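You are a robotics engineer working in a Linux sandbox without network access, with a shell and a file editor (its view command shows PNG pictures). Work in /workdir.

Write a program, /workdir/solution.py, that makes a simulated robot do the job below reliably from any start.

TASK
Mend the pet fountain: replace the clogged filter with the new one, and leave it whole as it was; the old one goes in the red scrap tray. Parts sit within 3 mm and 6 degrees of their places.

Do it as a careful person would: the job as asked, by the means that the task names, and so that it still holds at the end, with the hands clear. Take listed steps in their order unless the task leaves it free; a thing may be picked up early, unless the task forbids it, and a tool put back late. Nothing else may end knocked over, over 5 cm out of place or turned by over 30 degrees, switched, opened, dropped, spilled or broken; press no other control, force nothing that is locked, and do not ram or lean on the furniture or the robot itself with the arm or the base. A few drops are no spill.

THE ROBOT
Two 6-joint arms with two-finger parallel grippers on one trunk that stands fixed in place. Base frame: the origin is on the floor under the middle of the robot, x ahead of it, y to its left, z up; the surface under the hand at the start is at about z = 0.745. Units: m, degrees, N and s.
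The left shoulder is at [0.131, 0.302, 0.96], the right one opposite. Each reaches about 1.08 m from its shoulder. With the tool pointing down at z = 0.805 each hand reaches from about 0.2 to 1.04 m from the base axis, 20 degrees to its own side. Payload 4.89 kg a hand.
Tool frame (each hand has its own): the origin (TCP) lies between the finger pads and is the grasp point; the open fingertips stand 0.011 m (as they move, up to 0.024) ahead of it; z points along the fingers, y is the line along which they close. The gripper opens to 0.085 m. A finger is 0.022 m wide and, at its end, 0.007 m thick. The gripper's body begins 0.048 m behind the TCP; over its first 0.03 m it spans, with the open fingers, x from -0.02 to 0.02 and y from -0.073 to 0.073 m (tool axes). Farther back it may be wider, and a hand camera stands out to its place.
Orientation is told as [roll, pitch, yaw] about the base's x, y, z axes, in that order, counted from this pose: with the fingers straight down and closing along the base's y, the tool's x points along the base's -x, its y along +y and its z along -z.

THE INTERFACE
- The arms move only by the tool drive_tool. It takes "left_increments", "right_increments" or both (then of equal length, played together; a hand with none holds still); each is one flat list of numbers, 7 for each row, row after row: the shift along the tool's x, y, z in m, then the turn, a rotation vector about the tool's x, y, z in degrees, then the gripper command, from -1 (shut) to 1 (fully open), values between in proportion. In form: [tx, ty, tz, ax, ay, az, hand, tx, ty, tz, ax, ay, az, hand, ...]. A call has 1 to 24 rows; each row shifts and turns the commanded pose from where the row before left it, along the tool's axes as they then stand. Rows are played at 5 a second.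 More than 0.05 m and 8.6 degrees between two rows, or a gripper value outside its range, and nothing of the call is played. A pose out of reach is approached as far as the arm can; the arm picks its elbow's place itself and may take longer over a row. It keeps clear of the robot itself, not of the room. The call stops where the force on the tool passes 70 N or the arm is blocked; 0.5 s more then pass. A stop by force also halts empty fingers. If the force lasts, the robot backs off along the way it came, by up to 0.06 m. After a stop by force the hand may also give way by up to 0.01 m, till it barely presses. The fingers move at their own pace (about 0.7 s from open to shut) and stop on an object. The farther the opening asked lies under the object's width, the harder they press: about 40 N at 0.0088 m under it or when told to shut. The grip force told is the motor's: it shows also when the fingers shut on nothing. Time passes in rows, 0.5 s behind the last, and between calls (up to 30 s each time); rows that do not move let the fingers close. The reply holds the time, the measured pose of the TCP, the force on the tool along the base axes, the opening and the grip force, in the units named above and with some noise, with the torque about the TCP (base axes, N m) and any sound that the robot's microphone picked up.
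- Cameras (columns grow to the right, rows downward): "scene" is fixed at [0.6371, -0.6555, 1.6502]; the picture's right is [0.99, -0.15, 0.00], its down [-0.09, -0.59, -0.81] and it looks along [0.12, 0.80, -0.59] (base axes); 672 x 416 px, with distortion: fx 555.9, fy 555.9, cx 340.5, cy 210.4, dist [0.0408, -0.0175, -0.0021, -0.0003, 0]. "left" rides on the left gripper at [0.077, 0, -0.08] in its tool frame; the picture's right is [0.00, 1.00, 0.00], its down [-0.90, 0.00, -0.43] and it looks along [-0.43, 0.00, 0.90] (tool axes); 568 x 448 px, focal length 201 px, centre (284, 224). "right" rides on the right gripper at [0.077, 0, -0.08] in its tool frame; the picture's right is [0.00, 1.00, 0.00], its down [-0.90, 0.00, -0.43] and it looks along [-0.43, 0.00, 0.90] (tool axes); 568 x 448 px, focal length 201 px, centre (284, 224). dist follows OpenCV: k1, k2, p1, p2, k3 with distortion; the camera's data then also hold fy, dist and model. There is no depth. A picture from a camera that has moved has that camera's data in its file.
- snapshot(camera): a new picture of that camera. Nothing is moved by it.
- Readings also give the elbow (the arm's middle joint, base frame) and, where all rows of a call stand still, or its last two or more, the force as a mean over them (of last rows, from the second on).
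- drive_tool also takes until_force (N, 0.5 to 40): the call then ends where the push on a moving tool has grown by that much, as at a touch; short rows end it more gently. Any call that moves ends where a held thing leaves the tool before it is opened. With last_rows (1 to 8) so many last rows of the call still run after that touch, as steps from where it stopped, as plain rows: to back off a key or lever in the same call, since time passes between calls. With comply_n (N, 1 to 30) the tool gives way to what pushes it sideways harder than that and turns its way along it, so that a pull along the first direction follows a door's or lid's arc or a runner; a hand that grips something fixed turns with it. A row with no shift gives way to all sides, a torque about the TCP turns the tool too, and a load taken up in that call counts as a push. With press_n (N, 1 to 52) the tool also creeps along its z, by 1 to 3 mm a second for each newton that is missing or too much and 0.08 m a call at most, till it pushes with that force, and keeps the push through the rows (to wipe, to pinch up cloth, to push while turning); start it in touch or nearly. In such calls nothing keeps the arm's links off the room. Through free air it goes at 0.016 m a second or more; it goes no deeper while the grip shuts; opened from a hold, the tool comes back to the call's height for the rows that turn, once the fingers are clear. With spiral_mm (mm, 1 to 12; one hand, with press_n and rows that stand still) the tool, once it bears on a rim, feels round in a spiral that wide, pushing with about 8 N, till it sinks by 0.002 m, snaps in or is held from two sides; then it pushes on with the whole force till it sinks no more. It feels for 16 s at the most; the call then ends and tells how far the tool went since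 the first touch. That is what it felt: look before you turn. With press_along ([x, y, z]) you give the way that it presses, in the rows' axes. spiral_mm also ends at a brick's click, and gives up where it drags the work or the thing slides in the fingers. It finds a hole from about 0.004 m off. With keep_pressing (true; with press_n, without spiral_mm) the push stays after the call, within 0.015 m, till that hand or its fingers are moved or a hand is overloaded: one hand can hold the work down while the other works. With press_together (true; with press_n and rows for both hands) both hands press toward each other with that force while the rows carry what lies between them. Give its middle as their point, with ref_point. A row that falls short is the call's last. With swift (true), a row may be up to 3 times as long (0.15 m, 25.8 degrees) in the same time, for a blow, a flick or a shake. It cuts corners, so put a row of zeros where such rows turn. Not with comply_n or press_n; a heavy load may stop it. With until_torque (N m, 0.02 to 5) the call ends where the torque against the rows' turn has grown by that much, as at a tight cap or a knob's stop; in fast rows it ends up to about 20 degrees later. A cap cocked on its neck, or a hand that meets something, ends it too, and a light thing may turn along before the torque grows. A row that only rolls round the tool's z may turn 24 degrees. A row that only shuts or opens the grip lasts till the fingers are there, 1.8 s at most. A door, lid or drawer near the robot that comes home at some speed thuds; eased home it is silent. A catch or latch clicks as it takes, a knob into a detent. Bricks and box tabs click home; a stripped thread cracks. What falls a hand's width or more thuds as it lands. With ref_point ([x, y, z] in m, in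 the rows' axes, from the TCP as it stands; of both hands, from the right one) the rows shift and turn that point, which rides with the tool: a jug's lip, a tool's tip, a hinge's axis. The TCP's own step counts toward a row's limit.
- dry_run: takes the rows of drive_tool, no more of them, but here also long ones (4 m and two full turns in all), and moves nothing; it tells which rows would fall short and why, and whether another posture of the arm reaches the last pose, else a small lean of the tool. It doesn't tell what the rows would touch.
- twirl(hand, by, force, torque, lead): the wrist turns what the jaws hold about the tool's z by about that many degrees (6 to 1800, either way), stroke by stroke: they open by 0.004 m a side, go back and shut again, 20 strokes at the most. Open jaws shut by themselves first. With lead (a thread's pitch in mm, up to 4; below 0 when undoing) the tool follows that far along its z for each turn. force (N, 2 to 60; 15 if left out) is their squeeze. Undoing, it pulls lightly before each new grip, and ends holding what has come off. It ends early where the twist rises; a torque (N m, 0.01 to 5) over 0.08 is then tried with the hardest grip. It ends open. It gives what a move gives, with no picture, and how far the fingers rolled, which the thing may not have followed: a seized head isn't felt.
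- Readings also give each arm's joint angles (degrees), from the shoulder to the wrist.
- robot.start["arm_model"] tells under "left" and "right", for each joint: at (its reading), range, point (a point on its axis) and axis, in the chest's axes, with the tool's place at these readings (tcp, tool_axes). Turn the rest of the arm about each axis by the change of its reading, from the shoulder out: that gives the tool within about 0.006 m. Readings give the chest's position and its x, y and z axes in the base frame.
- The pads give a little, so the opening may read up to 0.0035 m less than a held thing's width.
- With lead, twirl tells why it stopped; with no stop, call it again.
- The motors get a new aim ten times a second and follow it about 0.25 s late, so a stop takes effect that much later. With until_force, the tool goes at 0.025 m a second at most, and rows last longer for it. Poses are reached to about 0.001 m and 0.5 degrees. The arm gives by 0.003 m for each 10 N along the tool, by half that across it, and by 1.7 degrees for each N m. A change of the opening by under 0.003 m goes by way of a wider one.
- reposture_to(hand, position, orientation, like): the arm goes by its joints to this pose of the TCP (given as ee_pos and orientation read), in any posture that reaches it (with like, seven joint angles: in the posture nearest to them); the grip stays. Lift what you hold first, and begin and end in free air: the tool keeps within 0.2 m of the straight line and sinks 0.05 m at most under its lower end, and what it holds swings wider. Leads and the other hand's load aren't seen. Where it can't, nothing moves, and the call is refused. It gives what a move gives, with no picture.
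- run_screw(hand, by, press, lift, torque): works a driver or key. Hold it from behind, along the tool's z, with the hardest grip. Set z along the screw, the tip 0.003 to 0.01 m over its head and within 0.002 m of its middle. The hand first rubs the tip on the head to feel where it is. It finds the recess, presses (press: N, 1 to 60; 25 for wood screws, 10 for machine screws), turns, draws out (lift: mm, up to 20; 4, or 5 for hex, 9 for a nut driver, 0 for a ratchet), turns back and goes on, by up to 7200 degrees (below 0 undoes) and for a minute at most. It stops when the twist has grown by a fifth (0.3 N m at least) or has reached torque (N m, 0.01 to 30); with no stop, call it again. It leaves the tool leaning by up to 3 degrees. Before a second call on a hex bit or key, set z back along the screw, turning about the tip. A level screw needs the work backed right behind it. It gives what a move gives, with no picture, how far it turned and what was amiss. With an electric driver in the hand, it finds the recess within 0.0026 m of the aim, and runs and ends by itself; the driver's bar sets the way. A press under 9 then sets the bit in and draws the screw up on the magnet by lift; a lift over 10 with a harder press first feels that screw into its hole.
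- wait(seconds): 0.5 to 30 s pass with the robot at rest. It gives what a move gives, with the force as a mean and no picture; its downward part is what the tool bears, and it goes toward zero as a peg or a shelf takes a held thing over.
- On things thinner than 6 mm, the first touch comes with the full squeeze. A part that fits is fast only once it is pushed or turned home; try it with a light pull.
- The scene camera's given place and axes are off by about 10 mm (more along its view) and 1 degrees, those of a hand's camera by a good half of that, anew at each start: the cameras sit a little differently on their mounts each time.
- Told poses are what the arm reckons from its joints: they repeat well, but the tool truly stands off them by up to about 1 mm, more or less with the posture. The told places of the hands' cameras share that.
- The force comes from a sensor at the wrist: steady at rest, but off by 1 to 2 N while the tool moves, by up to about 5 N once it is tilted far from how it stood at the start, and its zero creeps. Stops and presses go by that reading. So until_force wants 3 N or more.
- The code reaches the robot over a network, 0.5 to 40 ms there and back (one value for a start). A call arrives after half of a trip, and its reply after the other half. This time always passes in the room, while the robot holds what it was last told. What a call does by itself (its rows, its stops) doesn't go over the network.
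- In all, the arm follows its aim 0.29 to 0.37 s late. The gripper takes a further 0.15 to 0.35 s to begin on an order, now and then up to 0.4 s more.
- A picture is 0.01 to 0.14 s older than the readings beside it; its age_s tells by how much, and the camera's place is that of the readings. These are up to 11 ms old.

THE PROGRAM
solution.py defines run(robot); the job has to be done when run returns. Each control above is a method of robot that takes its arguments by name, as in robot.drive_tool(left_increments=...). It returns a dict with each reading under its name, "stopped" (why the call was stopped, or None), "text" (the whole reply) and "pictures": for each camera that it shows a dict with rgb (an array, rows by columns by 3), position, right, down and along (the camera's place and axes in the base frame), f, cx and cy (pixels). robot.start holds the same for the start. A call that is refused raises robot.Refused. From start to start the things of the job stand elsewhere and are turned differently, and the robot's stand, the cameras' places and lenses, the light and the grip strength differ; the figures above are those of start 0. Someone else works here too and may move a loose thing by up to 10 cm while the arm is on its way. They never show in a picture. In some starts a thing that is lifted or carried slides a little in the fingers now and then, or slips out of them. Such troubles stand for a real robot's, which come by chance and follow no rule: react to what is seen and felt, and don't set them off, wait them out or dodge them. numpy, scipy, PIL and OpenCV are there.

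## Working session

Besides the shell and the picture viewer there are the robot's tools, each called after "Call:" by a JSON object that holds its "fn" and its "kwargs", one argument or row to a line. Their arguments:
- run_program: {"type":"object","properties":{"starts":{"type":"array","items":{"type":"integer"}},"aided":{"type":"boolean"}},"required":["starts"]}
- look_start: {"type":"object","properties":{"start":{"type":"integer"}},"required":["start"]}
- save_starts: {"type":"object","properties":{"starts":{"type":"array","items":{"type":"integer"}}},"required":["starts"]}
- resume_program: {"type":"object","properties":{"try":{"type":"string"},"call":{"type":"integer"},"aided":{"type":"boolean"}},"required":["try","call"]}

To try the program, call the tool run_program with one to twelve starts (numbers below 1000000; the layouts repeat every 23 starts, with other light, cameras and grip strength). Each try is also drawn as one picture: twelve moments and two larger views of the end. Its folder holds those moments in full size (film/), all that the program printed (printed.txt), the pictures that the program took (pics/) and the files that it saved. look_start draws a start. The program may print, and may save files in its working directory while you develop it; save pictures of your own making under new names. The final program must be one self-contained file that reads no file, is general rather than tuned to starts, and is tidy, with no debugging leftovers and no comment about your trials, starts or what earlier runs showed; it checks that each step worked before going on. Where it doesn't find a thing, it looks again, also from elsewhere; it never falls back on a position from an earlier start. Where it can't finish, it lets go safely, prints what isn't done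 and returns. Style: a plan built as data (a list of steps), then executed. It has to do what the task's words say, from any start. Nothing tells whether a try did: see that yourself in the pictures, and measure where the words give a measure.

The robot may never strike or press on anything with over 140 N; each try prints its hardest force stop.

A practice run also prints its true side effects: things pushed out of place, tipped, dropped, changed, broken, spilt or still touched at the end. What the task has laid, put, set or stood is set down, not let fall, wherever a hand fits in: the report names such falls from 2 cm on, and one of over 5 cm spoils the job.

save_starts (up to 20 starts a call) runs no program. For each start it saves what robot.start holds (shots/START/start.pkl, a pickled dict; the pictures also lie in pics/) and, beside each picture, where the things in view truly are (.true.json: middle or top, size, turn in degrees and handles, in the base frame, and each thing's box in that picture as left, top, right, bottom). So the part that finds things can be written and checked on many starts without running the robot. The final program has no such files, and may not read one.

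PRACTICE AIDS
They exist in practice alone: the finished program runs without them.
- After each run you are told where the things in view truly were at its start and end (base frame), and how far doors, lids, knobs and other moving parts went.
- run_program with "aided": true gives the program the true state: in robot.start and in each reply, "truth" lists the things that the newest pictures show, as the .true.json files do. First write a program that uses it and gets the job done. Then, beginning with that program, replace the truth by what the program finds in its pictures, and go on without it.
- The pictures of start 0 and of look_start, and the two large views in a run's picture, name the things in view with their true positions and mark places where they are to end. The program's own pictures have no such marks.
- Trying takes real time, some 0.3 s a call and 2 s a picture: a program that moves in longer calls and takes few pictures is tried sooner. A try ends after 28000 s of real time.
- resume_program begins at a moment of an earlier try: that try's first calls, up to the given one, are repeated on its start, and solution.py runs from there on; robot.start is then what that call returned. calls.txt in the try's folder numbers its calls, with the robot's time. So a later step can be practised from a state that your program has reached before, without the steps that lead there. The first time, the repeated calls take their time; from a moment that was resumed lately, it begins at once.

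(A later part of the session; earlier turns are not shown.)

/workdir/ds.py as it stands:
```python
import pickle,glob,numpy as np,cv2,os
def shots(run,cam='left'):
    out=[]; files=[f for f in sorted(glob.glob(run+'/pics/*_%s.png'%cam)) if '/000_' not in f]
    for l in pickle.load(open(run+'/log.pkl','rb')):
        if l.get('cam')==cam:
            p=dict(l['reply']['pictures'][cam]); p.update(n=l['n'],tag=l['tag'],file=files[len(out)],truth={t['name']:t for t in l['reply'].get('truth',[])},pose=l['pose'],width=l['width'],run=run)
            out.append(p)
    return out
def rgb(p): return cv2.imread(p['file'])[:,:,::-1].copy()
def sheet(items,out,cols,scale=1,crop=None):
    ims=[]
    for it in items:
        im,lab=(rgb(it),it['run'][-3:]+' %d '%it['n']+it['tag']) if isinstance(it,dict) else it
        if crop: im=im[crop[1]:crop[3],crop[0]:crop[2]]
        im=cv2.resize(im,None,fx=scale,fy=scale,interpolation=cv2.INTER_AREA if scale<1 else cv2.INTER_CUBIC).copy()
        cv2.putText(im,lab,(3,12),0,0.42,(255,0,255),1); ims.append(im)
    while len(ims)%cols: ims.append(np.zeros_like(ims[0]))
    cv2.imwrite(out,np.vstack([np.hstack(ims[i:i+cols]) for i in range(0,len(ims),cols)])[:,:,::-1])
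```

```bash
cd /workdir && grep -v "^ *[0-9]* *[0-9.]* [lr] " runs/019_start3/printed.txt | cut -c1-200 | head -50; echo ======; cut -c1-210 runs/019_start8/printed.txt | sed -n '12,190p'
```

```text
      find_board -> Frame(place=array([0.9068, 0.212 , 0.745 ]), yaw=45.49649239761703)
      find_leaflet -> Frame(place=array([0.6791, 0.5035, 0.745 ]), yaw=50.90849883885277)
      find_fountain -> [0.8808 0.24   0.755 ]
      find_tray -> Frame(place=array([1.0877, 0.4231, 0.745 ]), yaw=42.41595985272606)
      find_board -> Frame(place=array([0.9084, 0.2101, 0.745 ]), yaw=45.19793298241325)
      find_leaflet -> Frame(place=array([0.6839, 0.4984, 0.745 ]), yaw=50.364495578945125)
      find_tray -> Frame(place=array([1.0854, 0.4155, 0.745 ]), yaw=43.20807451944499)
      find_leaflet -> Frame(place=array([0.6858, 0.4979, 0.745 ]), yaw=50.155221541620236)
      find_leaflet -> Frame(place=array([0.6856, 0.4982, 0.745 ]), yaw=50.25519850134559)
Stopped, as the right arm can't reach that far. Not done: slide the leaflet out of the arm's way; find the new filter; take off the spout; take off the dome; take off the disc; take off the cage; lay 
      find_leaflet -> Frame(place=array([0.6097, 0.5788, 0.745 ]), yaw=44.05250793639968)
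      find_leaflet -> Frame(place=array([0.6097, 0.5786, 0.745 ]), yaw=44.09346400056216)
      find_leaflet -> Frame(place=array([0.6767, 0.5048, 0.745 ]), yaw=49.20500510757422)


                                                                                                                                                                                                        
======
 12  16.0 l carry_out/survey/travel [0.9223, 0.2021, 0.9791] F [-0.3, -0.6, -0.8] w 0.0853 0.1  
 13  16.9 l carry_out/survey/travel [0.9221, 0.2017, 0.9786] F [0.2, -0.2, 0.0] w 0.0853 0.0  
 15  18.8 l carry_out/survey/travel [0.8841, 0.1818, 0.9537] F [0.7, -0.2, -1.6] w 0.0853 0.1  
 16  19.6 l carry_out/survey/travel [0.8842, 0.1818, 0.9549] F [0.1, 0.2, -1.3] w 0.0853 0.1  
 18  23.3 l carry_out/survey/travel [0.8334, 0.1487, 0.9589] F [0.0, 0.0, -0.1] w 0.0853 0.1  
 20  24.4 l carry_out/survey/travel [0.8447, 0.194, 0.9657] F [-0.1, -1.0, -0.2] w 0.0853 0.0  
 22  28.3 l carry_out/survey/overlook/travel [0.7411, 0.1024, 1.1988] F [0.6, 0.9, -1.2] w 0.0853 0.0  
 23  29.2 l carry_out/survey/overlook/travel [0.7407, 0.1028, 1.2005] F [0.6, 0.9, -1.6] w 0.0853 0.0  
 25  31.1 l carry_out/survey/overlook/travel [0.5063, 0.152, 1.1998] F [0.5, 0.2, -1.3] w 0.0853 0.1  
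 26  31.9 l carry_out/survey/overlook/travel [0.5066, 0.1517, 1.1999] F [0.4, 0.4, -0.3] w 0.0853 0.1  
      find_board -> Frame(place=array([0.9433, 0.1745, 0.745 ]), yaw=45.36319657538226)
      find_leaflet -> Frame(place=array([0.8085, 0.4283, 0.745 ]), yaw=45.56121483592103)
      find_tray -> Frame(place=array([1.113 , 0.3741, 0.745 ]), yaw=43.92920606287812)
 28  35.9 l carry_out/clear_way/slide_leaflet/spot_leaflet/overlook/travel [0.4983, 0.1512, 1.1998] F [0.7, 0.1, -0.6] w 0.0853 0.0  
      find_leaflet -> Frame(place=array([0.8074, 0.4297, 0.745 ]), yaw=45.74177586487322)
 30  40.1 r carry_out/clear_way/slide_leaflet [0.6129, 0.2401, 0.939] F [1.6, 1.8, -0.3] w 0.0505 0.0  
 31  41.1 r carry_out/clear_way/slide_leaflet [0.6131, 0.2408, 0.8894] F [2.1, 1.6, -0.5] w 0.0505 0.1  
 32  42.0 l carry_out/clear_way/slide_leaflet/spot_leaflet/overlook/travel [0.4981, 0.1509, 1.2001] F [0.1, 0.2, -1.3] w 0.0853 0.0  
      find_leaflet -> Frame(place=array([0.8083, 0.4298, 0.745 ]), yaw=45.47304130001811)
 34  46.3 r carry_out/clear_way/slide_leaflet [0.6776, 0.2712, 0.854] F [1.1, 1.1, -0.1] w 0.0505 0.0 {'until_force': 6} 
 35  48.0 r carry_out/clear_way/slide_leaflet/open_to [0.6775, 0.2708, 0.8566] F [1.8, 0.2, 4.7] w 0.0043 40.0  
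 36  51.4 r carry_out/clear_way/slide_leaflet [0.6482, 0.3303, 0.8592] F [4.1, -2.0, 7.5] w 0.0037 39.2 {'until_force': 20} 
 37  54.9 r carry_out/clear_way/slide_leaflet [0.6189, 0.3893, 0.8594] F [3.0, -2.6, 9.5] w 0.0037 39.1 {'until_force': 20} 
 38  58.4 r carry_out/clear_way/slide_leaflet [0.5892, 0.4495, 0.8593] F [4.3, -2.3, 9.5] w 0.0037 38.9 {'until_force': 20} 
 39  60.6 r carry_out/clear_way/slide_leaflet/open_to [0.5889, 0.4496, 0.8593] F [1.1, 1.2, -0.3] w 0.0499 0.1  
 40  62.3 r carry_out/clear_way/slide_leaflet [0.5231, 0.4206, 0.8885] F [1.5, 1.8, -1.0] w 0.0499 0.1  
 41  63.4 r carry_out/clear_way/slide_leaflet [0.5232, 0.4208, 0.9382] F [1.2, 1.7, -1.3] w 0.0499 0.0  
 42  67.8 r carry_out/clear_way/slide_leaflet [0.4512, -0.3006, 1.0481] F [-0.1, 0.3, -0.4] w 0.0499 0.0  
      find_leaflet -> Frame(place=array([0.7102, 0.6161, 0.745 ]), yaw=45.14431000741867)
 44  70.9 l carry_out/find(new)/search(new)/travel [0.7641, -0.0462, 1.001] F [0.3, -0.3, 0.0] w 0.0853 0.1  
 45  71.8 l carry_out/find(new)/search(new)/travel [0.7641, -0.0457, 1.0012] F [0.5, -0.3, -0.1] w 0.0853 0.2  
      sight bowl [0.92  0.199 0.755] 0.01 -> (array([0.919 , 0.1999, 0.7549]), 0.94, 0.0)
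      sight new filter [ 0.768 -0.046  0.755] 0.25 -> (array([ 0.7895, -0.128 ,  0.7562]), 0.95, 0.0)
      sight new filter [ 0.768 -0.046  0.755] 0.25 -> (array([ 0.7895, -0.128 ,  0.7562]), 0.95, 0.0)
      sight new filter [0.919 0.2   0.804] 0.09 -> None
      sight new filter [0.919 0.2   0.782] 0.02 -> None
 47  74.3 l carry_out/take_off(spout)/pick(spout)/locate(spout)/travel [0.9143, 0.198, 0.9902] F [-0.1, -0.2, -0.4] w 0.0583 0.1  
 48  75.2 l carry_out/take_off(spout)/pick(spout)/locate(spout)/travel [0.9143, 0.1983, 0.9897] F [0.4, -0.1, -0.7] w 0.0583 0.1  
      sight bowl [0.919 0.2   0.755] 0.01 -> (array([0.9195, 0.1985, 0.7548]), 1.0, 0.0)
      sight spout [0.919 0.198 0.852] 0.02 -> (array([0.9197, 0.1984, 0.8535]), 0.84, 0.0)
 50  76.4 l carry_out/take_off(spout)/pick(spout) [0.9148, 0.1967, 0.9245] F [-0.6, -0.2, -0.2] w 0.0583 0.1  
      sight spout [0.92  0.198 0.852] 0.015 -> (array([0.9198, 0.1981, 0.8527]), 0.88, 0.0)
 52  78.9 l carry_out/take_off(spout)/pick(spout) [0.9154, 0.1972, 0.8793] F [-0.4, -0.2, -0.7] w 0.0583 0.0 {'until_force': 6} 
      sight spout [0.92  0.198 0.852] 0.015 -> (array([0.9197, 0.1978, 0.8516]), 0.91, 0.0)
 54  81.1 l carry_out/take_off(spout)/pick(spout)/open_to [0.9154, 0.1969, 0.8793] F [-0.2, -0.6, -0.3] w 0.0357 42.0  
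 55  82.1 l carry_out/take_off(spout)/pick(spout)/lift/carry [0.9152, 0.1969, 0.8978] F [0.1, -0.3, -1.3] w 0.0357 42.4   !heard: pop
 56  84.0 l carry_out/take_off(spout)/lower(spout)/carry [0.7774, 0.2759, 0.8982] F [0.0, 0.4, -1.6] w 0.0357 42.0  
      sight spout [0.78  0.28  0.871] 0.015 -> (array([0.7805, 0.2794, 0.8711]), 0.92, 0.0)
 58  85.9 l carry_out/take_off(spout)/lower(spout)/carry [0.7767, 0.2762, 0.784] F [1.0, 0.7, -1.1] w 0.0357 42.1  
 59  87.5 l carry_out/take_off(spout)/lower(spout)/carry [0.7769, 0.2762, 0.7725] F [0.4, 0.6, -0.3] w 0.0357 42.6 {'until_force': 3} stopped in row 5 (left hand): the force on the tool changed by as much
 60  88.8 l carry_out/take_off(spout)/let_go(spout)/open_to [0.7763, 0.2776, 0.7715] F [-0.9, 3.5, -2.6] w 0.0564 0.0  
 61  90.2 l carry_out/take_off(spout)/let_go(spout) [0.7767, 0.2764, 0.8526] F [-0.2, 0.2, -1.8] w 0.0564 0.1  
      sight spout [0.78  0.28  0.745] 0.02 -> (array([0.7798, 0.2799, 0.7464]), 1.0, 0.0)
 63  91.4 l carry_out/take_off(dome)/pick(dome)/locate(dome)/travel [0.7763, 0.2771, 0.915] F [0.2, 0.3, -1.2] w 0.0763 0.1  
 64  93.5 l carry_out/take_off(dome)/pick(dome)/locate(dome)/travel [0.9163, 0.1973, 0.9621] F [-0.1, -0.2, -0.6] w 0.0763 0.0  
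 65  94.3 l carry_out/take_off(dome)/pick(dome)/locate(dome)/travel [0.9167, 0.1973, 0.9615] F [0.1, 0.3, -0.5] w 0.0763 0.1  
      sight bowl [0.919 0.198 0.755] 0.01 -> (array([0.9198, 0.1981, 0.7548]), 0.99, 0.0)
      sight dome [0.92  0.198 0.826] 0.02 -> (array([0.92  , 0.1982, 0.8291]), 1.0, 0.0)
 67  95.5 l carry_out/take_off(dome)/pick(dome) [0.917, 0.1971, 0.8965] F [0.1, 0.3, -0.3] w 0.0763 0.2  
      sight dome [0.92  0.198 0.826] 0.015 -> (array([0.92  , 0.1981, 0.8275]), 1.0, 0.0)
 69  98.2 l carry_out/take_off(dome)/pick(dome) [0.9172, 0.1973, 0.8508] F [0.6, 0.0, -0.6] w 0.0763 0.0 {'until_force': 6} 
      sight dome [0.92  0.198 0.826] 0.015 -> (array([0.9205, 0.1981, 0.8263]), 1.0, 0.0)
 71 100.3 l carry_out/take_off(dome)/pick(dome)/open_to [0.9172, 0.1973, 0.8508] F [0.6, -0.5, -0.2] w 0.0536 42.2  
 72 101.6 l carry_out/take_off(dome)/pick(dome)/lift/carry [0.9173, 0.1974, 0.895] F [0.3, 0.2, -1.3] w 0.0536 42.2  
 73 103.9 l carry_out/take_off(dome)/lower(dome)/carry [0.6991, 0.2137, 0.8945] F [0.1, 0.1, -1.4] w 0.0536 42.6  
      sight dome [0.702 0.215 0.869] 0.015 -> (array([0.7027, 0.2144, 0.8708]), 0.92, 0.0)
 75 105.8 l carry_out/take_off(dome)/lower(dome)/carry [0.6994, 0.2146, 0.78] F [-0.3, 0.3, -0.6] w 0.0536 42.3  
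 76 107.4 l carry_out/take_off(dome)/lower(dome)/carry [0.6993, 0.2148, 0.7699] F [0.4, -0.3, 0.6] w 0.0536 41.7 {'until_force': 3} stopped in row 5 (left hand): the force on the tool changed by as much
 77 108.8 l carry_out/take_off(dome)/let_go(dome)/open_to [0.6993, 0.2148, 0.7699] F [0.2, 0.1, -0.7] w 0.0744 0.1  
 78 110.3 l carry_out/take_off(dome)/let_go(dome) [0.6996, 0.2154, 0.8495] F [0.1, 0.1, -0.8] w 0.0744 0.0  
      sight dome [0.703 0.215 0.745] 0.02 -> (array([0.7027, 0.2154, 0.7478]), 0.97, 0.0)
 80 111.4 l carry_out/take_off(disc)/pick(disc)/locate(disc)/travel [0.6996, 0.2152, 0.9148] F [-0.2, 0.1, -1.2] w 0.0542 0.1  
 81 113.3 l carry_out/take_off(disc)/pick(disc)/locate(disc)/travel [0.915, 0.1965, 0.9466] F [-0.5, -0.2, -1.0] w 0.0542 0.0  
      sight bowl [0.92  0.198 0.755] 0.01 -> (array([0.9203, 0.1983, 0.7548]), 0.98, 0.0)
      sight disc [0.92  0.198 0.804] 0.02 -> (array([0.9203, 0.1983, 0.804 ]), np.float64(1.0), 0.2)
 83 114.5 l carry_out/take_off(disc)/pick(disc) [0.9158, 0.1964, 0.881] F [0.0, 0.2, -1.0] w 0.0542 0.1  
      sight disc [0.92  0.198 0.804] 0.015 -> (array([0.92  , 0.1982, 0.8039]), np.float64(1.0), 0.3)
 85 117.0 l carry_out/take_off(disc)/pick(disc) [0.9162, 0.1962, 0.8358] F [0.7, -0.3, -0.7] w 0.0542 0.0 {'until_force': 6} 
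      sight disc [0.92  0.198 0.804] 0.015 -> (array([0.9201, 0.1982, 0.804 ]), np.float64(1.0), 0.5)
 87 119.0 l carry_out/take_off(disc)/pick(disc)/open_to [0.9161, 0.1966, 0.8367] F [-0.2, -0.3, -1.0] w 0.0316 41.8  
 88 121.1 l carry_out/take_off(disc)/pick(disc)/lift/carry [0.9164, 0.1966, 0.9355] F [0.5, -0.3, -2.8] w 0.0316 42.2  
 89 123.4 l carry_out/take_off(disc)/lower(disc)/carry [0.7624, 0.0381, 0.9356] F [0.2, 0.3, -1.7] w 0.0316 41.9  
      sight disc [0.767 0.039 0.904] 0.015 -> (array([0.7669, 0.0381, 0.9028]), np.float64(1.0), 0.2)
 91 125.3 l carry_out/take_off(disc)/lower(disc)/carry [0.7624, 0.0379, 0.8342] F [-0.1, -0.2, -1.6] w 0.0316 42.1  
 92 127.0 l carry_out/take_off(disc)/lower(disc)/carry [0.7627, 0.039, 0.8218] F [-0.2, 0.3, 0.6] w 0.0316 41.6 {'until_force': 3} stopped in row 6 (left hand): the force on the tool changed by as much
 93 128.2 l carry_out/take_off(disc)/let_go(disc)/open_to [0.7627, 0.039, 0.8218] F [0.1, 0.4, -0.1] w 0.0521 0.1  
 94 129.7 l carry_out/take_off(disc)/let_go(disc) [0.7635, 0.039, 0.902] F [0.5, 0.0, -0.6] w 0.0521 0.1  
      sight disc [0.767 0.039 0.789] 0.02 -> (array([0.7668, 0.0394, 0.7893]), np.float64(1.0), 0.2)
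 96 130.6 l carry_out/take_off_cage/travel [0.7631, 0.0389, 0.9152] F [-0.2, -0.4, -0.8] w 0.0521 0.0  
 97 132.5 l carry_out/take_off_cage/travel [0.9181, 0.1969, 0.9148] F [-0.1, 0.6, -0.6] w 0.0521 0.0  
 98 133.4 l carry_out/take_off_cage/travel [0.9181, 0.197, 0.9149] F [0.0, 0.2, -0.7] w 0.0521 0.0  
      sight bowl [0.92  0.198 0.755] 0.01 -> (array([0.9202, 0.1983, 0.7552]), 0.8, 0.0)
      sight clogged filter [0.92  0.198 0.782] 0.01 -> (array([0.9202, 0.1984, 0.7821]), 0.73, 0.0)
100 134.3 l carry_out/scrap(clogged)/locate(clogged)/travel [0.9172, 0.1968, 0.9184] F [0.2, 0.4, -0.9] w 0.0521 0.0  
      sight bowl [0.92  0.198 0.755] 0.01 -> (array([0.9199, 0.198 , 0.7553]), 0.9, 0.0)
      sight clogged filter [0.92  0.198 0.782] 0.02 -> (array([0.9201, 0.1981, 0.782 ]), 0.61, 0.0)
102 136.6 l carry_out/scrap(clogged)/pick(clogged)/locate(clogged)/travel [0.9127, 0.1953, 0.9183] F [0.5, -0.1, -0.9] w 0.0679 0.1  
103 137.6 l carry_out/scrap(clogged)/pick(clogged)/locate(clogged)/travel [0.9132, 0.1954, 0.9183] F [0.9, -0.3, -0.9] w 0.0679 0.0  
      sight bowl [0.92  0.198 0.755] 0.01 -> (array([0.9203, 0.1982, 0.7552]), 0.68, 0.0)
      sight clogged filter [0.92  0.198 0.782] 0.02 -> (array([0.9202, 0.1981, 0.7825]), 0.85, 0.0)
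105 138.8 l carry_out/scrap(clogged)/pick(clogged) [0.913, 0.1949, 0.8535] F [-0.4, 0.4, -0.3] w 0.0679 0.0  
      sight clogged filter [0.92  0.198 0.782] 0.015 -> (array([0.92  , 0.198 , 0.7817]), 0.98, 0.0)
107 141.5 l carry_out/scrap(clogged)/pick(clogged) [0.9131, 0.195, 0.8073] F [0.2, -0.4, -0.8] w 0.0679 0.1 {'until_force': 6} 
      sight clogged filter [0.92  0.198 0.782] 0.015 -> (array([0.92  , 0.198 , 0.7822]), 0.92, 0.0)
109 143.6 l carry_out/scrap(clogged)/pick(clogged)/open_to [0.913, 0.1951, 0.8073] F [0.5, 0.3, -0.8] w 0.0453 42.1  
110 145.5 l carry_out/scrap(clogged)/pick(clogged)/lift/carry [0.9125, 0.195, 0.895] F [0.1, 0.4, -1.4] w 0.0453 41.5  
111 147.0 l carry_out/scrap(clogged)/carry [0.9877, 0.2639, 0.896] F [0.2, 0.5, -0.9] w 0.0453 41.8  
      sight clogged filter [0.995 0.266 0.87 ] 0.015 -> (array([0.9953, 0.2659, 0.8705]), 1.0, 0.0)
      find_tray -> Frame(place=array([1.1207, 0.3797, 0.745 ]), yaw=44.890583213218434)
113 149.1 l carry_out/scrap(clogged)/carry [1.0984, 0.3635, 0.8248] F [0.0, 0.3, -1.1] w 0.0453 42.1  
      sight clogged filter [1.106 0.365 0.799] 0.015 -> (array([1.1061, 0.3652, 0.8003]), 1.0, 0.0)
      find_tray -> Frame(place=array([1.1287, 0.383 , 0.745 ]), yaw=46.02040167419382)
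Stopped, as the arm can't get to the tray. Not done: lay the clogged filter in the scrap tray; fit the new filter; fit the cage; fit the disc; fit the dome; push the spout home; put the leaflet back.
115 150.9 l withdraw/lift/carry [1.0986, 0.3635, 0.8943] F [0.4, 0.6, -1.3] w 0.0453 42.2  
116 154.4 l withdraw/lower(clogged)/carry [0.6976, 0.3218, 0.8956] F [0.7, 0.8, -1.8] w 0.0443 39.5  
      sight clogged filter [0.702 0.328 0.871] 0.015 -> None
118 156.3 l withdraw/lower(clogged)/carry [0.698, 0.322, 0.7825] F [0.8, 0.6, -1.4] w 0.0443 39.2  
119 158.0 l withdraw/lower(clogged)/carry [0.6982, 0.3219, 0.7708] F [0.4, 1.2, -0.4] w 0.0443 38.7 {'until_force': 3} stopped in row 6 (left hand): the force on the tool changed by as much
120 159.4 l withdraw/open_to [0.6981, 0.3219, 0.7707] F [0.1, 1.0, -1.6] w 0.0853 0.1  
121 160.9 l withdraw [0.6973, 0.3219, 0.9148] F [0.0, 1.1, -1.5] w 0.0853 0.0  


                                                                                                                                                                                                                  
```

```bash
cd /workdir && grep " r " runs/019_start3/printed.txt | cut -c1-330 | head -14; python - <<'EOF'
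import ds
S=[s for s in ds.shots('runs/019_start8') if s['n']>=112]
for s in S: print(s['n'],s['pose'][0],s['truth'].get('clogged filter'))
ds.sheet(S,'my/a.png',3,scale=0.8)
EOF
```

```text
  1   1.9 r carry_out/survey/first_look [0.45, -0.3002, 1.05] F [-0.1, 0.2, 0.0] w 0.0853 0.0  
 30  40.0 r carry_out/clear_way/slide_leaflet [0.5067, 0.2939, 0.9383] F [1.3, -1.6, 1.3] w 0.0505 0.0  
 31  41.1 r carry_out/clear_way/slide_leaflet [0.5068, 0.294, 0.8892] F [1.4, -1.7, 1.8] w 0.0505 0.1  
 34  46.3 r carry_out/clear_way/slide_leaflet [0.5693, 0.3295, 0.8537] F [1.1, -1.5, 2.3] w 0.0505 0.1 {'until_force': 6} 
 35  48.0 r carry_out/clear_way/slide_leaflet/open_to [0.5697, 0.3293, 0.8565] F [2.4, -3.2, 8.1] w 0.0045 36.3  
 36  50.5 r carry_out/clear_way/slide_leaflet [0.5421, 0.3572, 0.8579] F [4.5, -5.7, 10.3] w 0.004 35.3 {'until_force': 20} 
 37  53.0 r carry_out/clear_way/slide_leaflet [0.5132, 0.387, 0.8584] F [4.4, -2.4, 9.0] w 0.004 34.9 {'until_force': 20} 
 38  55.4 r carry_out/clear_way/slide_leaflet [0.4848, 0.4148, 0.8579] F [4.3, -4.8, 9.9] w 0.004 35.7 {'until_force': 20} 
 39  58.1 r carry_out/clear_way/slide_leaflet/open_to [0.4845, 0.4152, 0.8584] F [0.8, -1.9, 1.5] w 0.0495 0.1   !right hand out of reach, approached as far as the arm can: row 1 (row 1: the arm can't take that pose from this posture; short by 0.0 m and 3.0 degrees)
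 41  59.8 r withdraw/put_leaflet_back/slide_leaflet [0.4083, 0.3964, 0.934] F [1.5, -1.5, 0.9] w 0.0495 0.2  
 42  60.9 r withdraw/put_leaflet_back/slide_leaflet [0.4098, 0.3955, 0.8901] F [1.4, -2.1, 1.7] w 0.0495 0.1  
 44  65.4 r withdraw/put_leaflet_back/slide_leaflet [0.4751, 0.4238, 0.8543] F [0.5, -2.2, 1.2] w 0.0495 0.1 {'until_force': 6} 
 45  67.1 r withdraw/put_leaflet_back/slide_leaflet/open_to [0.4754, 0.4235, 0.8583] F [1.5, -3.8, 7.2] w 0.0045 36.1  
 46  69.5 r withdraw/put_leaflet_back/slide_leaflet [0.5047, 0.3932, 0.8583] F [0.0, 0.4, 7.9] w 0.0045 35.7 {'until_force': 20} 
112 [0.9877 0.2639 0.896 ] {'name': 'clogged filter', 'centre': [0.994, 0.266, 0.879], 'size': [0.046, 0.046, 0.018], 'yaw': 43.0, 'tilt': 0, 'foot_top_z': [0.87, 0.888]}
114 [1.0984 0.3635 0.8248] {'name': 'clogged filter', 'centre': [1.105, 0.366, 0.808], 'size': [0.046, 0.046, 0.018], 'yaw': 41.0, 'tilt': 0, 'foot_top_z': [0.799, 0.817]}
117 [0.6976 0.3218 0.8956] {'name': 'clogged filter', 'centre': [0.701, 0.328, 0.879], 'size': [0.046, 0.046, 0.018], 'yaw': 80.0, 'tilt': 0, 'foot_top_z': [0.87, 0.888]}
```

View /workdir/my/a.png

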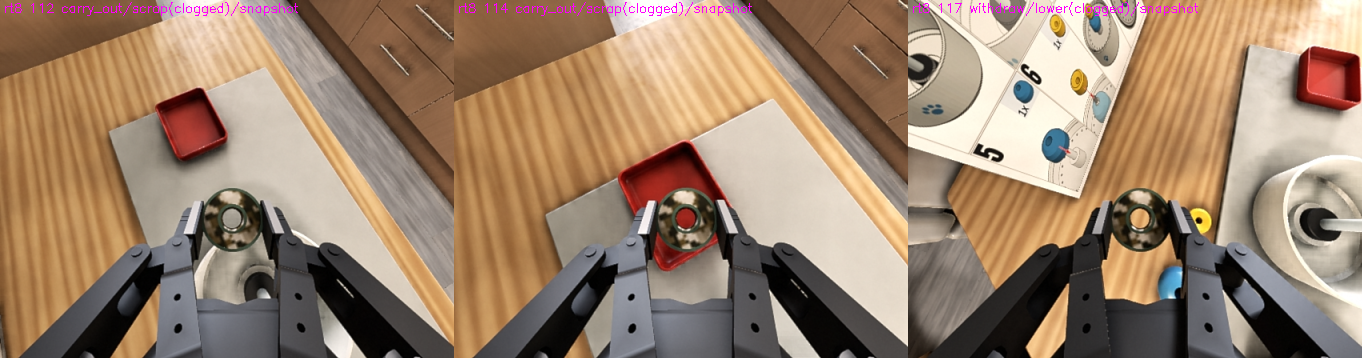

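```bash
cd /workdir && ls -la . src && wc -l src/*.py && cat build.sh && cat src/a_head.py src/b_view.py
```

```text
.:
total 236
drwxr-xr-x  8 agent agent  4096 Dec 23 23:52 .
drwxr-xr-x 22 root  root   4096 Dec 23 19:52 ..
-rw-r--r--  1 agent agent  2073 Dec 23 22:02 armm.py
-rw-r--r--  1 agent agent  1507 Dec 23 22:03 aux2.py
-rwxr-xr-x  1 agent agent   178 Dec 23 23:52 build.sh
-rw-r--r--  1 agent agent  2155 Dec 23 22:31 cal0.py
-rw-r--r--  1 agent agent  2112 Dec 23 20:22 clear.py
-rw-r--r--  1 agent agent  2052 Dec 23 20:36 clear2.py
-rw-r--r--  1 agent agent  1367 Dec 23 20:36 clear3.py
-rw-r--r--  1 agent agent  1118 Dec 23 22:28 ds.py
-rw-r--r--  1 agent agent   285 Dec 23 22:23 ev.sh
-rw-r--r--  1 agent agent  5461 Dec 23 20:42 exp.py
-rw-r--r--  1 agent agent  8005 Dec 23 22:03 exp2.py
-rw-r--r--  1 agent agent   966 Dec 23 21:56 exp3.py
-rw-r--r--  1 agent agent   443 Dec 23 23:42 exp4.py
-rw-r--r--  1 agent agent  3269 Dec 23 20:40 geo.py
-rw-r--r--  1 agent agent  2578 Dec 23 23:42 harness.py
-rw-r--r--  1 agent agent  1080 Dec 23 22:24 hold.py
-rw-r--r--  1 agent agent  1673 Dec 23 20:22 kin.py
-rw-r--r--  1 agent agent   405 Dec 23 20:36 leafs.py
-rw-r--r--  1 agent agent  2558 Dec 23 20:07 lib0.py
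-rw-r--r--  1 agent agent  2503 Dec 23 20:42 lib1.py
-rw-r--r--  1 agent agent  3545 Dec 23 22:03 lib2.py
-rw-r--r--  1 agent agent   691 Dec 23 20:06 mont.py
drwxr-xr-x  2 agent agent  4096 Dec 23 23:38 my
-rw-r--r--  1 agent agent  1251 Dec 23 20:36 ortho.py
drwxr-xr-x  2 agent agent  4096 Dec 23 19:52 pics
-rw-r--r--  1 agent agent  1045 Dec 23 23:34 prof.py
drwxr-xr-x 51 agent agent  4096 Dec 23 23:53 runs
drwxr-xr-x 25 agent agent  4096 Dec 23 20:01 shots
-rw-r--r--  1 agent agent 61404 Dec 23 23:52 solution.py
drwxr-xr-x  2 agent agent  4096 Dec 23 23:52 src
drwxr-xr-x  3 agent agent  4096 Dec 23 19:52 start0
-rw-r--r--  1 agent agent   619 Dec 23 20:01 summ.py
-rw-r--r--  1 agent agent   482 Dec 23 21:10 tr.py
-rw-r--r--  1 agent agent   632 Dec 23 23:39 vface.py
-rw-r--r--  1 agent agent  1349 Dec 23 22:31 vis0.py
-rw-r--r--  1 agent agent   758 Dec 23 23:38 vrad.py
-rw-r--r--  1 agent agent   659 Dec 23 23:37 vshow.py
-rw-r--r--  1 agent agent   936 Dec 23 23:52 vt.py
-rw-r--r--  1 agent agent  2222 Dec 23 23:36 vt1.py
-rw-r--r--  1 agent agent  1387 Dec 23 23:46 vt2.py
-rw-r--r--  1 agent agent   888 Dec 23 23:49 vt3.py

src:
total 76
drwxr-xr-x 2 agent agent  4096 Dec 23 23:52 .
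drwxr-xr-x 8 agent agent  4096 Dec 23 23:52 ..
-rw-r--r-- 1 agent agent  2719 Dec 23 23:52 a_head.py
-rw-r--r-- 1 agent agent  6347 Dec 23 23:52 b_view.py
-rw-r--r-- 1 agent agent 11155 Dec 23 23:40 c_parts.py
-rw-r--r-- 1 agent agent  7585 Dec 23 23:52 d_scene.py
-rw-r--r-- 1 agent agent  4562 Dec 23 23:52 e_arm.py
-rw-r--r-- 1 agent agent  7490 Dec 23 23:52 f_room.py
-rw-r--r-- 1 agent agent 18968 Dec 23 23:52 g_job.py
   77 src/a_head.py
  172 src/b_view.py
  220 src/c_parts.py
  163 src/d_scene.py
   88 src/e_arm.py
  140 src/f_room.py
  410 src/g_job.py
 1270 total
#!/bin/sh
# build.sh [dev [extra.py]]
cd /workdir; cat src/*.py > solution.py
[ "$1" = dev ] && cat $2 harness.py >> solution.py
python -c "import solution" && wc -l solution.py
"""Replace the clogged filter of the pet fountain.

The left hand does the repair and sees with its own camera, which it first calibrates on the
fountain. The right hand slides the leaflet stand out of the left arm's way and back again.
Lengths are in metres and angles in degrees. The place of a round part is the middle of its foot.
"""
from dataclasses import dataclass

import cv2
import numpy as np
from scipy.optimize import least_squares, minimize
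from scipy.spatial.transform import Rotation, Slerp

UP = np.array([0.0, 0.0, 1.0])
FLAT = np.array([1.0, 1.0, 0.0])
TABLE_Z, BOARD_Z, TRAY_FLOOR_Z = 0.745, 0.755, 0.759
WIDEST = 0.085
CAMERA = np.array([0.077, 0.0, -0.08])


class Trouble(Exception):
    """The job can't be finished."""


class Setback(Exception):
    """A step went wrong in a way that another try may mend."""


# ---------------------------------------------------------------- geometry

def heading(angle):
    angle = np.radians(angle)
    return np.stack([np.cos(angle), np.sin(angle), 0.0 * angle], -1)


def bearing(vector):
    return float(np.degrees(np.arctan2(vector[1], vector[0])))


def apart(a, b):
    """The distance of two places as seen from above."""
    return np.linalg.norm((np.asarray(a) - b)[..., :2], axis=-1)


def at_height(place, z):
    return place * FLAT + z * UP


def posture(roll, pitch, yaw):
    """The tool's axes, as columns, for an orientation as the robot tells it."""
    turn = Rotation.from_euler("xyz", [roll, pitch, yaw], degrees=True)
    return turn.as_matrix() @ np.diag([-1.0, 1.0, -1.0])


def leaning(azimuth, tilt):
    """Fingers down and tilted toward an azimuth, with the camera on the upper side."""
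    return posture(0, tilt, azimuth - 180)


def fingertip(opening):
    """How far the fingertips stand ahead of the TCP; their links swing forward as they shut."""
    return np.sqrt(0.0571 ** 2 - (opening / 2 - 0.0049) ** 2) - 0.032


def gripper_blocks(opening):
    """The corners of convex blocks that cover the gripper, in the tool's frame."""
    y, z = opening / 2, fingertip(opening)
    pad = [(y, z), (y + 0.007, z), (y + 0.011, z - 0.04), (y, z - 0.04)]
    outer = [(y + 0.004, z - 0.038), (y + 0.016, z - 0.038), (y + 0.032, z - 0.05),
             (y + 0.032, z - 0.062), (0.05, -0.08), (0.02, -0.08)]
    inner = [(y + 0.001, z - 0.042), (y + 0.014, z - 0.042), (y + 0.014, z - 0.05),
             (0.022, -0.08), (0.006, -0.08)]
    palm = [(0.0, -0.052), (0.03, -0.052), (0.03, -0.08), (0.0, -0.08)]
    return [np.array([(front * x, side * b, c) for b, c in corners for front in (1, -1)])
            for x, corners in ((0.011, pad), (0.0135, outer), (0.0195, inner), (0.021, palm))
            for side in (1, -1)]


# ---------------------------------------------------------------- pictures

class View:
    """One picture of the left hand's camera."""

    def __init__(self, picture, tool, opening, mount, balance):
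        self.rgb = np.asarray(picture["rgb"], np.float32) * np.float32(balance)
        self.focal = picture["f"]
        self.middle = np.array([picture["cx"], picture["cy"]]) - 0.5
        self.told_eye = np.array(picture["position"])
        self.told_axes = np.array([picture["right"], picture["down"], picture["along"]])
        self.remount(mount)
        self.free = np.zeros(self.rgb.shape[:2], np.float32)
        self.free[2:-2, 2:-2] = 1
        tcp, axes = tool
        for block in gripper_blocks(opening):
            self.hide(tcp + block @ axes.T)

    def remount(self, mount):
        """Correct the told camera by a shift and a turn in its own axes."""
        self.eye = self.told_eye + mount[:3] @ self.told_axes
        self.axes = Rotation.from_rotvec(mount[3:6]).as_matrix() @ self.told_axes

    def hide(self, corners):
        """Leave the convex body with these corners out of all searches."""
        points = np.linspace(corners[:, None], corners, 12).reshape(-1, 3)
        points = points[(points - self.eye) @ self.axes[2] > 0.015]
        if len(points):
            hull = cv2.convexHull(self.pixel(points).round().astype(np.int32))
            cv2.fillConvexPoly(self.free, hull, 0)
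            cv2.polylines(self.free, [hull], True, 0, 3)

    def pixel(self, points):
        local = (points - self.eye) @ self.axes.T
        return self.middle + self.focal * local[..., :2] / np.maximum(local[..., 2:], 1e-3)

    def onto(self, pixels, z):
        """Where the rays through these pixels meet the height z."""
        rays = (pixels - self.middle) / self.focal @ self.axes[:2] + self.axes[2]
        return self.eye + rays * (z - self.eye[2]) / np.minimum(rays[..., 2:], -1e-3)

    def grain(self, point):
        """The size of a pixel at a point."""
        return max(float((point - self.eye) @ self.axes[2]), 0.05) / self.focal

    def sample(self, image, points, how=cv2.INTER_CUBIC):
        pixels = self.pixel(points).astype(np.float32)
        return cv2.remap(image, pixels[..., 0], pixels[..., 1], how)

    def sees(self, points):
        return self.sample(self.free, points, cv2.INTER_NEAREST) > 0


def square(middle, half, step):
    """A level grid of points."""
    ticks = np.arange(-round(half / step), round(half / step) + 1) * step
    x, y = np.meshgrid(ticks, ticks)
    return middle + np.stack([x, y, 0 * x], -1)


def ramp(value, low, high):
    return np.clip((value - low) / (high - low), 0, 1)


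def yellowness(rgb):
    return ramp((rgb[..., 1] - rgb[..., 2]) / (rgb[..., 0] + 12), 0.38, 0.5)


def blueness(rgb):
    return ramp(coolness(rgb), 0.17, 0.35)


def redness(rgb):
    return ramp((rgb[..., 0] - rgb[..., 1:].max(-1)) / (rgb[..., 0] + 20), 0.35, 0.5)


def woodness(rgb):
    return ramp((rgb[..., 0] - rgb[..., 2]) / (rgb[..., 0] + 20), 0.17, 0.3)


def darkness(rgb):
    return -np.log(np.maximum(rgb.max(-1), 0) + 20)


def coolness(rgb):
    return (rgb[..., 2] - rgb[..., 0]) / (np.maximum(rgb[..., 2], 0) + 20)


def slateness(rgb):
    return darkness(rgb) + 3 * np.clip(coolness(rgb), -0.15, 0.15)


# Each of these takes strips of colour that run outward across a circle, three samples to the
# pixel. It returns a curve that peaks on the circle, and how much each peak is to be trusted.

def outward(strip, pixels):
    return np.roll(strip, -round(3 * pixels), 1)


def colour_step(strip):
    step = np.linalg.norm(outward(strip, 0.7) - outward(strip, -0.7), axis=-1)
    return step / (strip.mean((1, 2))[:, None] + 30)


def edge_of(kind, drop):
    def edge(strip):
        step, inside = colour_step(strip), kind(strip)
        return step, ramp(step, 0.03, 0.15) * ramp(outward(inside, -2) - outward(inside, 2), 0, drop)
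    return edge


def light_edge(sign):
    def edge(strip):
        light = strip.mean(-1)
        step = sign * (outward(light, 0.7) - outward(light, -0.7)) / (light.mean(1)[:, None] + 30)
        return step, ramp(step, 0.01, 0.06)
    return edge


def blue_rim(strip):
    step = (outward(strip, -0.7) - outward(strip, 0.7))[..., 0] / (strip.mean((1, 2))[:, None] + 30)
    tint = coolness(strip)
    return step, ramp(step, 0.02, 0.1) * ramp(outward(tint, 0.7) - outward(tint, -2), 0.01, 0.06)


def green_edge(strip):
    step = colour_step(strip)
    green = (strip[..., 1] - strip[..., 0]) / (strip[..., 1] + 20)
    return step, ramp(step, 0.05, 0.2) * ramp(outward(green, -1.3) - outward(green, 2), -0.03, 0.05)


# ---------------------------------------------------------------- the things of the job

@dataclass(frozen=True)
class Part:
    name: str
    radius: float
    height: float
    seat: float         # its foot above the bowl's foot in the whole fountain
    waist: float        # the width at which it is gripped
    bite: float         # the fingers' lowest corner above its foot
    circles: tuple      # what is seen of it: a profile of (radius, height), and how to find that


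SPOUT = Part("spout", 0.018, 0.017, 0.097, 0.036, 0.002,
             ((((0.0182, 0.0), (0.0182, 0.0135), (0.015, 0.017)), edge_of(yellowness, 0.6)),))
DOME = Part("dome", 0.027, 0.023, 0.071, 0.054, 0.0015,
            ((((0.027, 0.0), (0.027, 0.0098), (0.024, 0.015), (0.02, 0.019), (0.01, 0.023)),
              edge_of(blueness, 0.6)),))
DISC = Part("disc", 0.078, 0.022, 0.049, 0.032, 0.006, ())
CAGE = Part("cage", 0.027, 0.034, 0.015, 0.054, 0.012,
            ((((0.027, 0.0), (0.027, 0.034)), edge_of(slateness, 0.3)),))
OLD_FILTER = Part("clogged filter", 0.023, 0.018, 0.027, 0.046, 0.002,
                  ((((0.023, 0.018),), green_edge),))
NEW_FILTER = Part("new filter", 0.023, 0.018, 0.027, 0.046, 0.002,
                  ((((0.0212, 0.018),), blue_rim),))
BOWL = Part("bowl", 0.087, 0.062, 0.0, 0.0, 0.0,
            ((((0.086, 0.062),), light_edge(-1)), (((0.0815, 0.062),), light_edge(1))))

POST_HEIGHT = 0.105
CARRY_Z = BOARD_Z + POST_HEIGHT + 0.01
HOLE_RING, HOLE_HEIGHT, HOLE_COUNT = 0.062, 0.0035, 24
SPOUT_MOUTH = 0.0143


@dataclass
class Sighting:
    place: np.ndarray
    quality: float          # the share of the visible outline, or of the holes, that fits
    tilt: float = 0.0
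```

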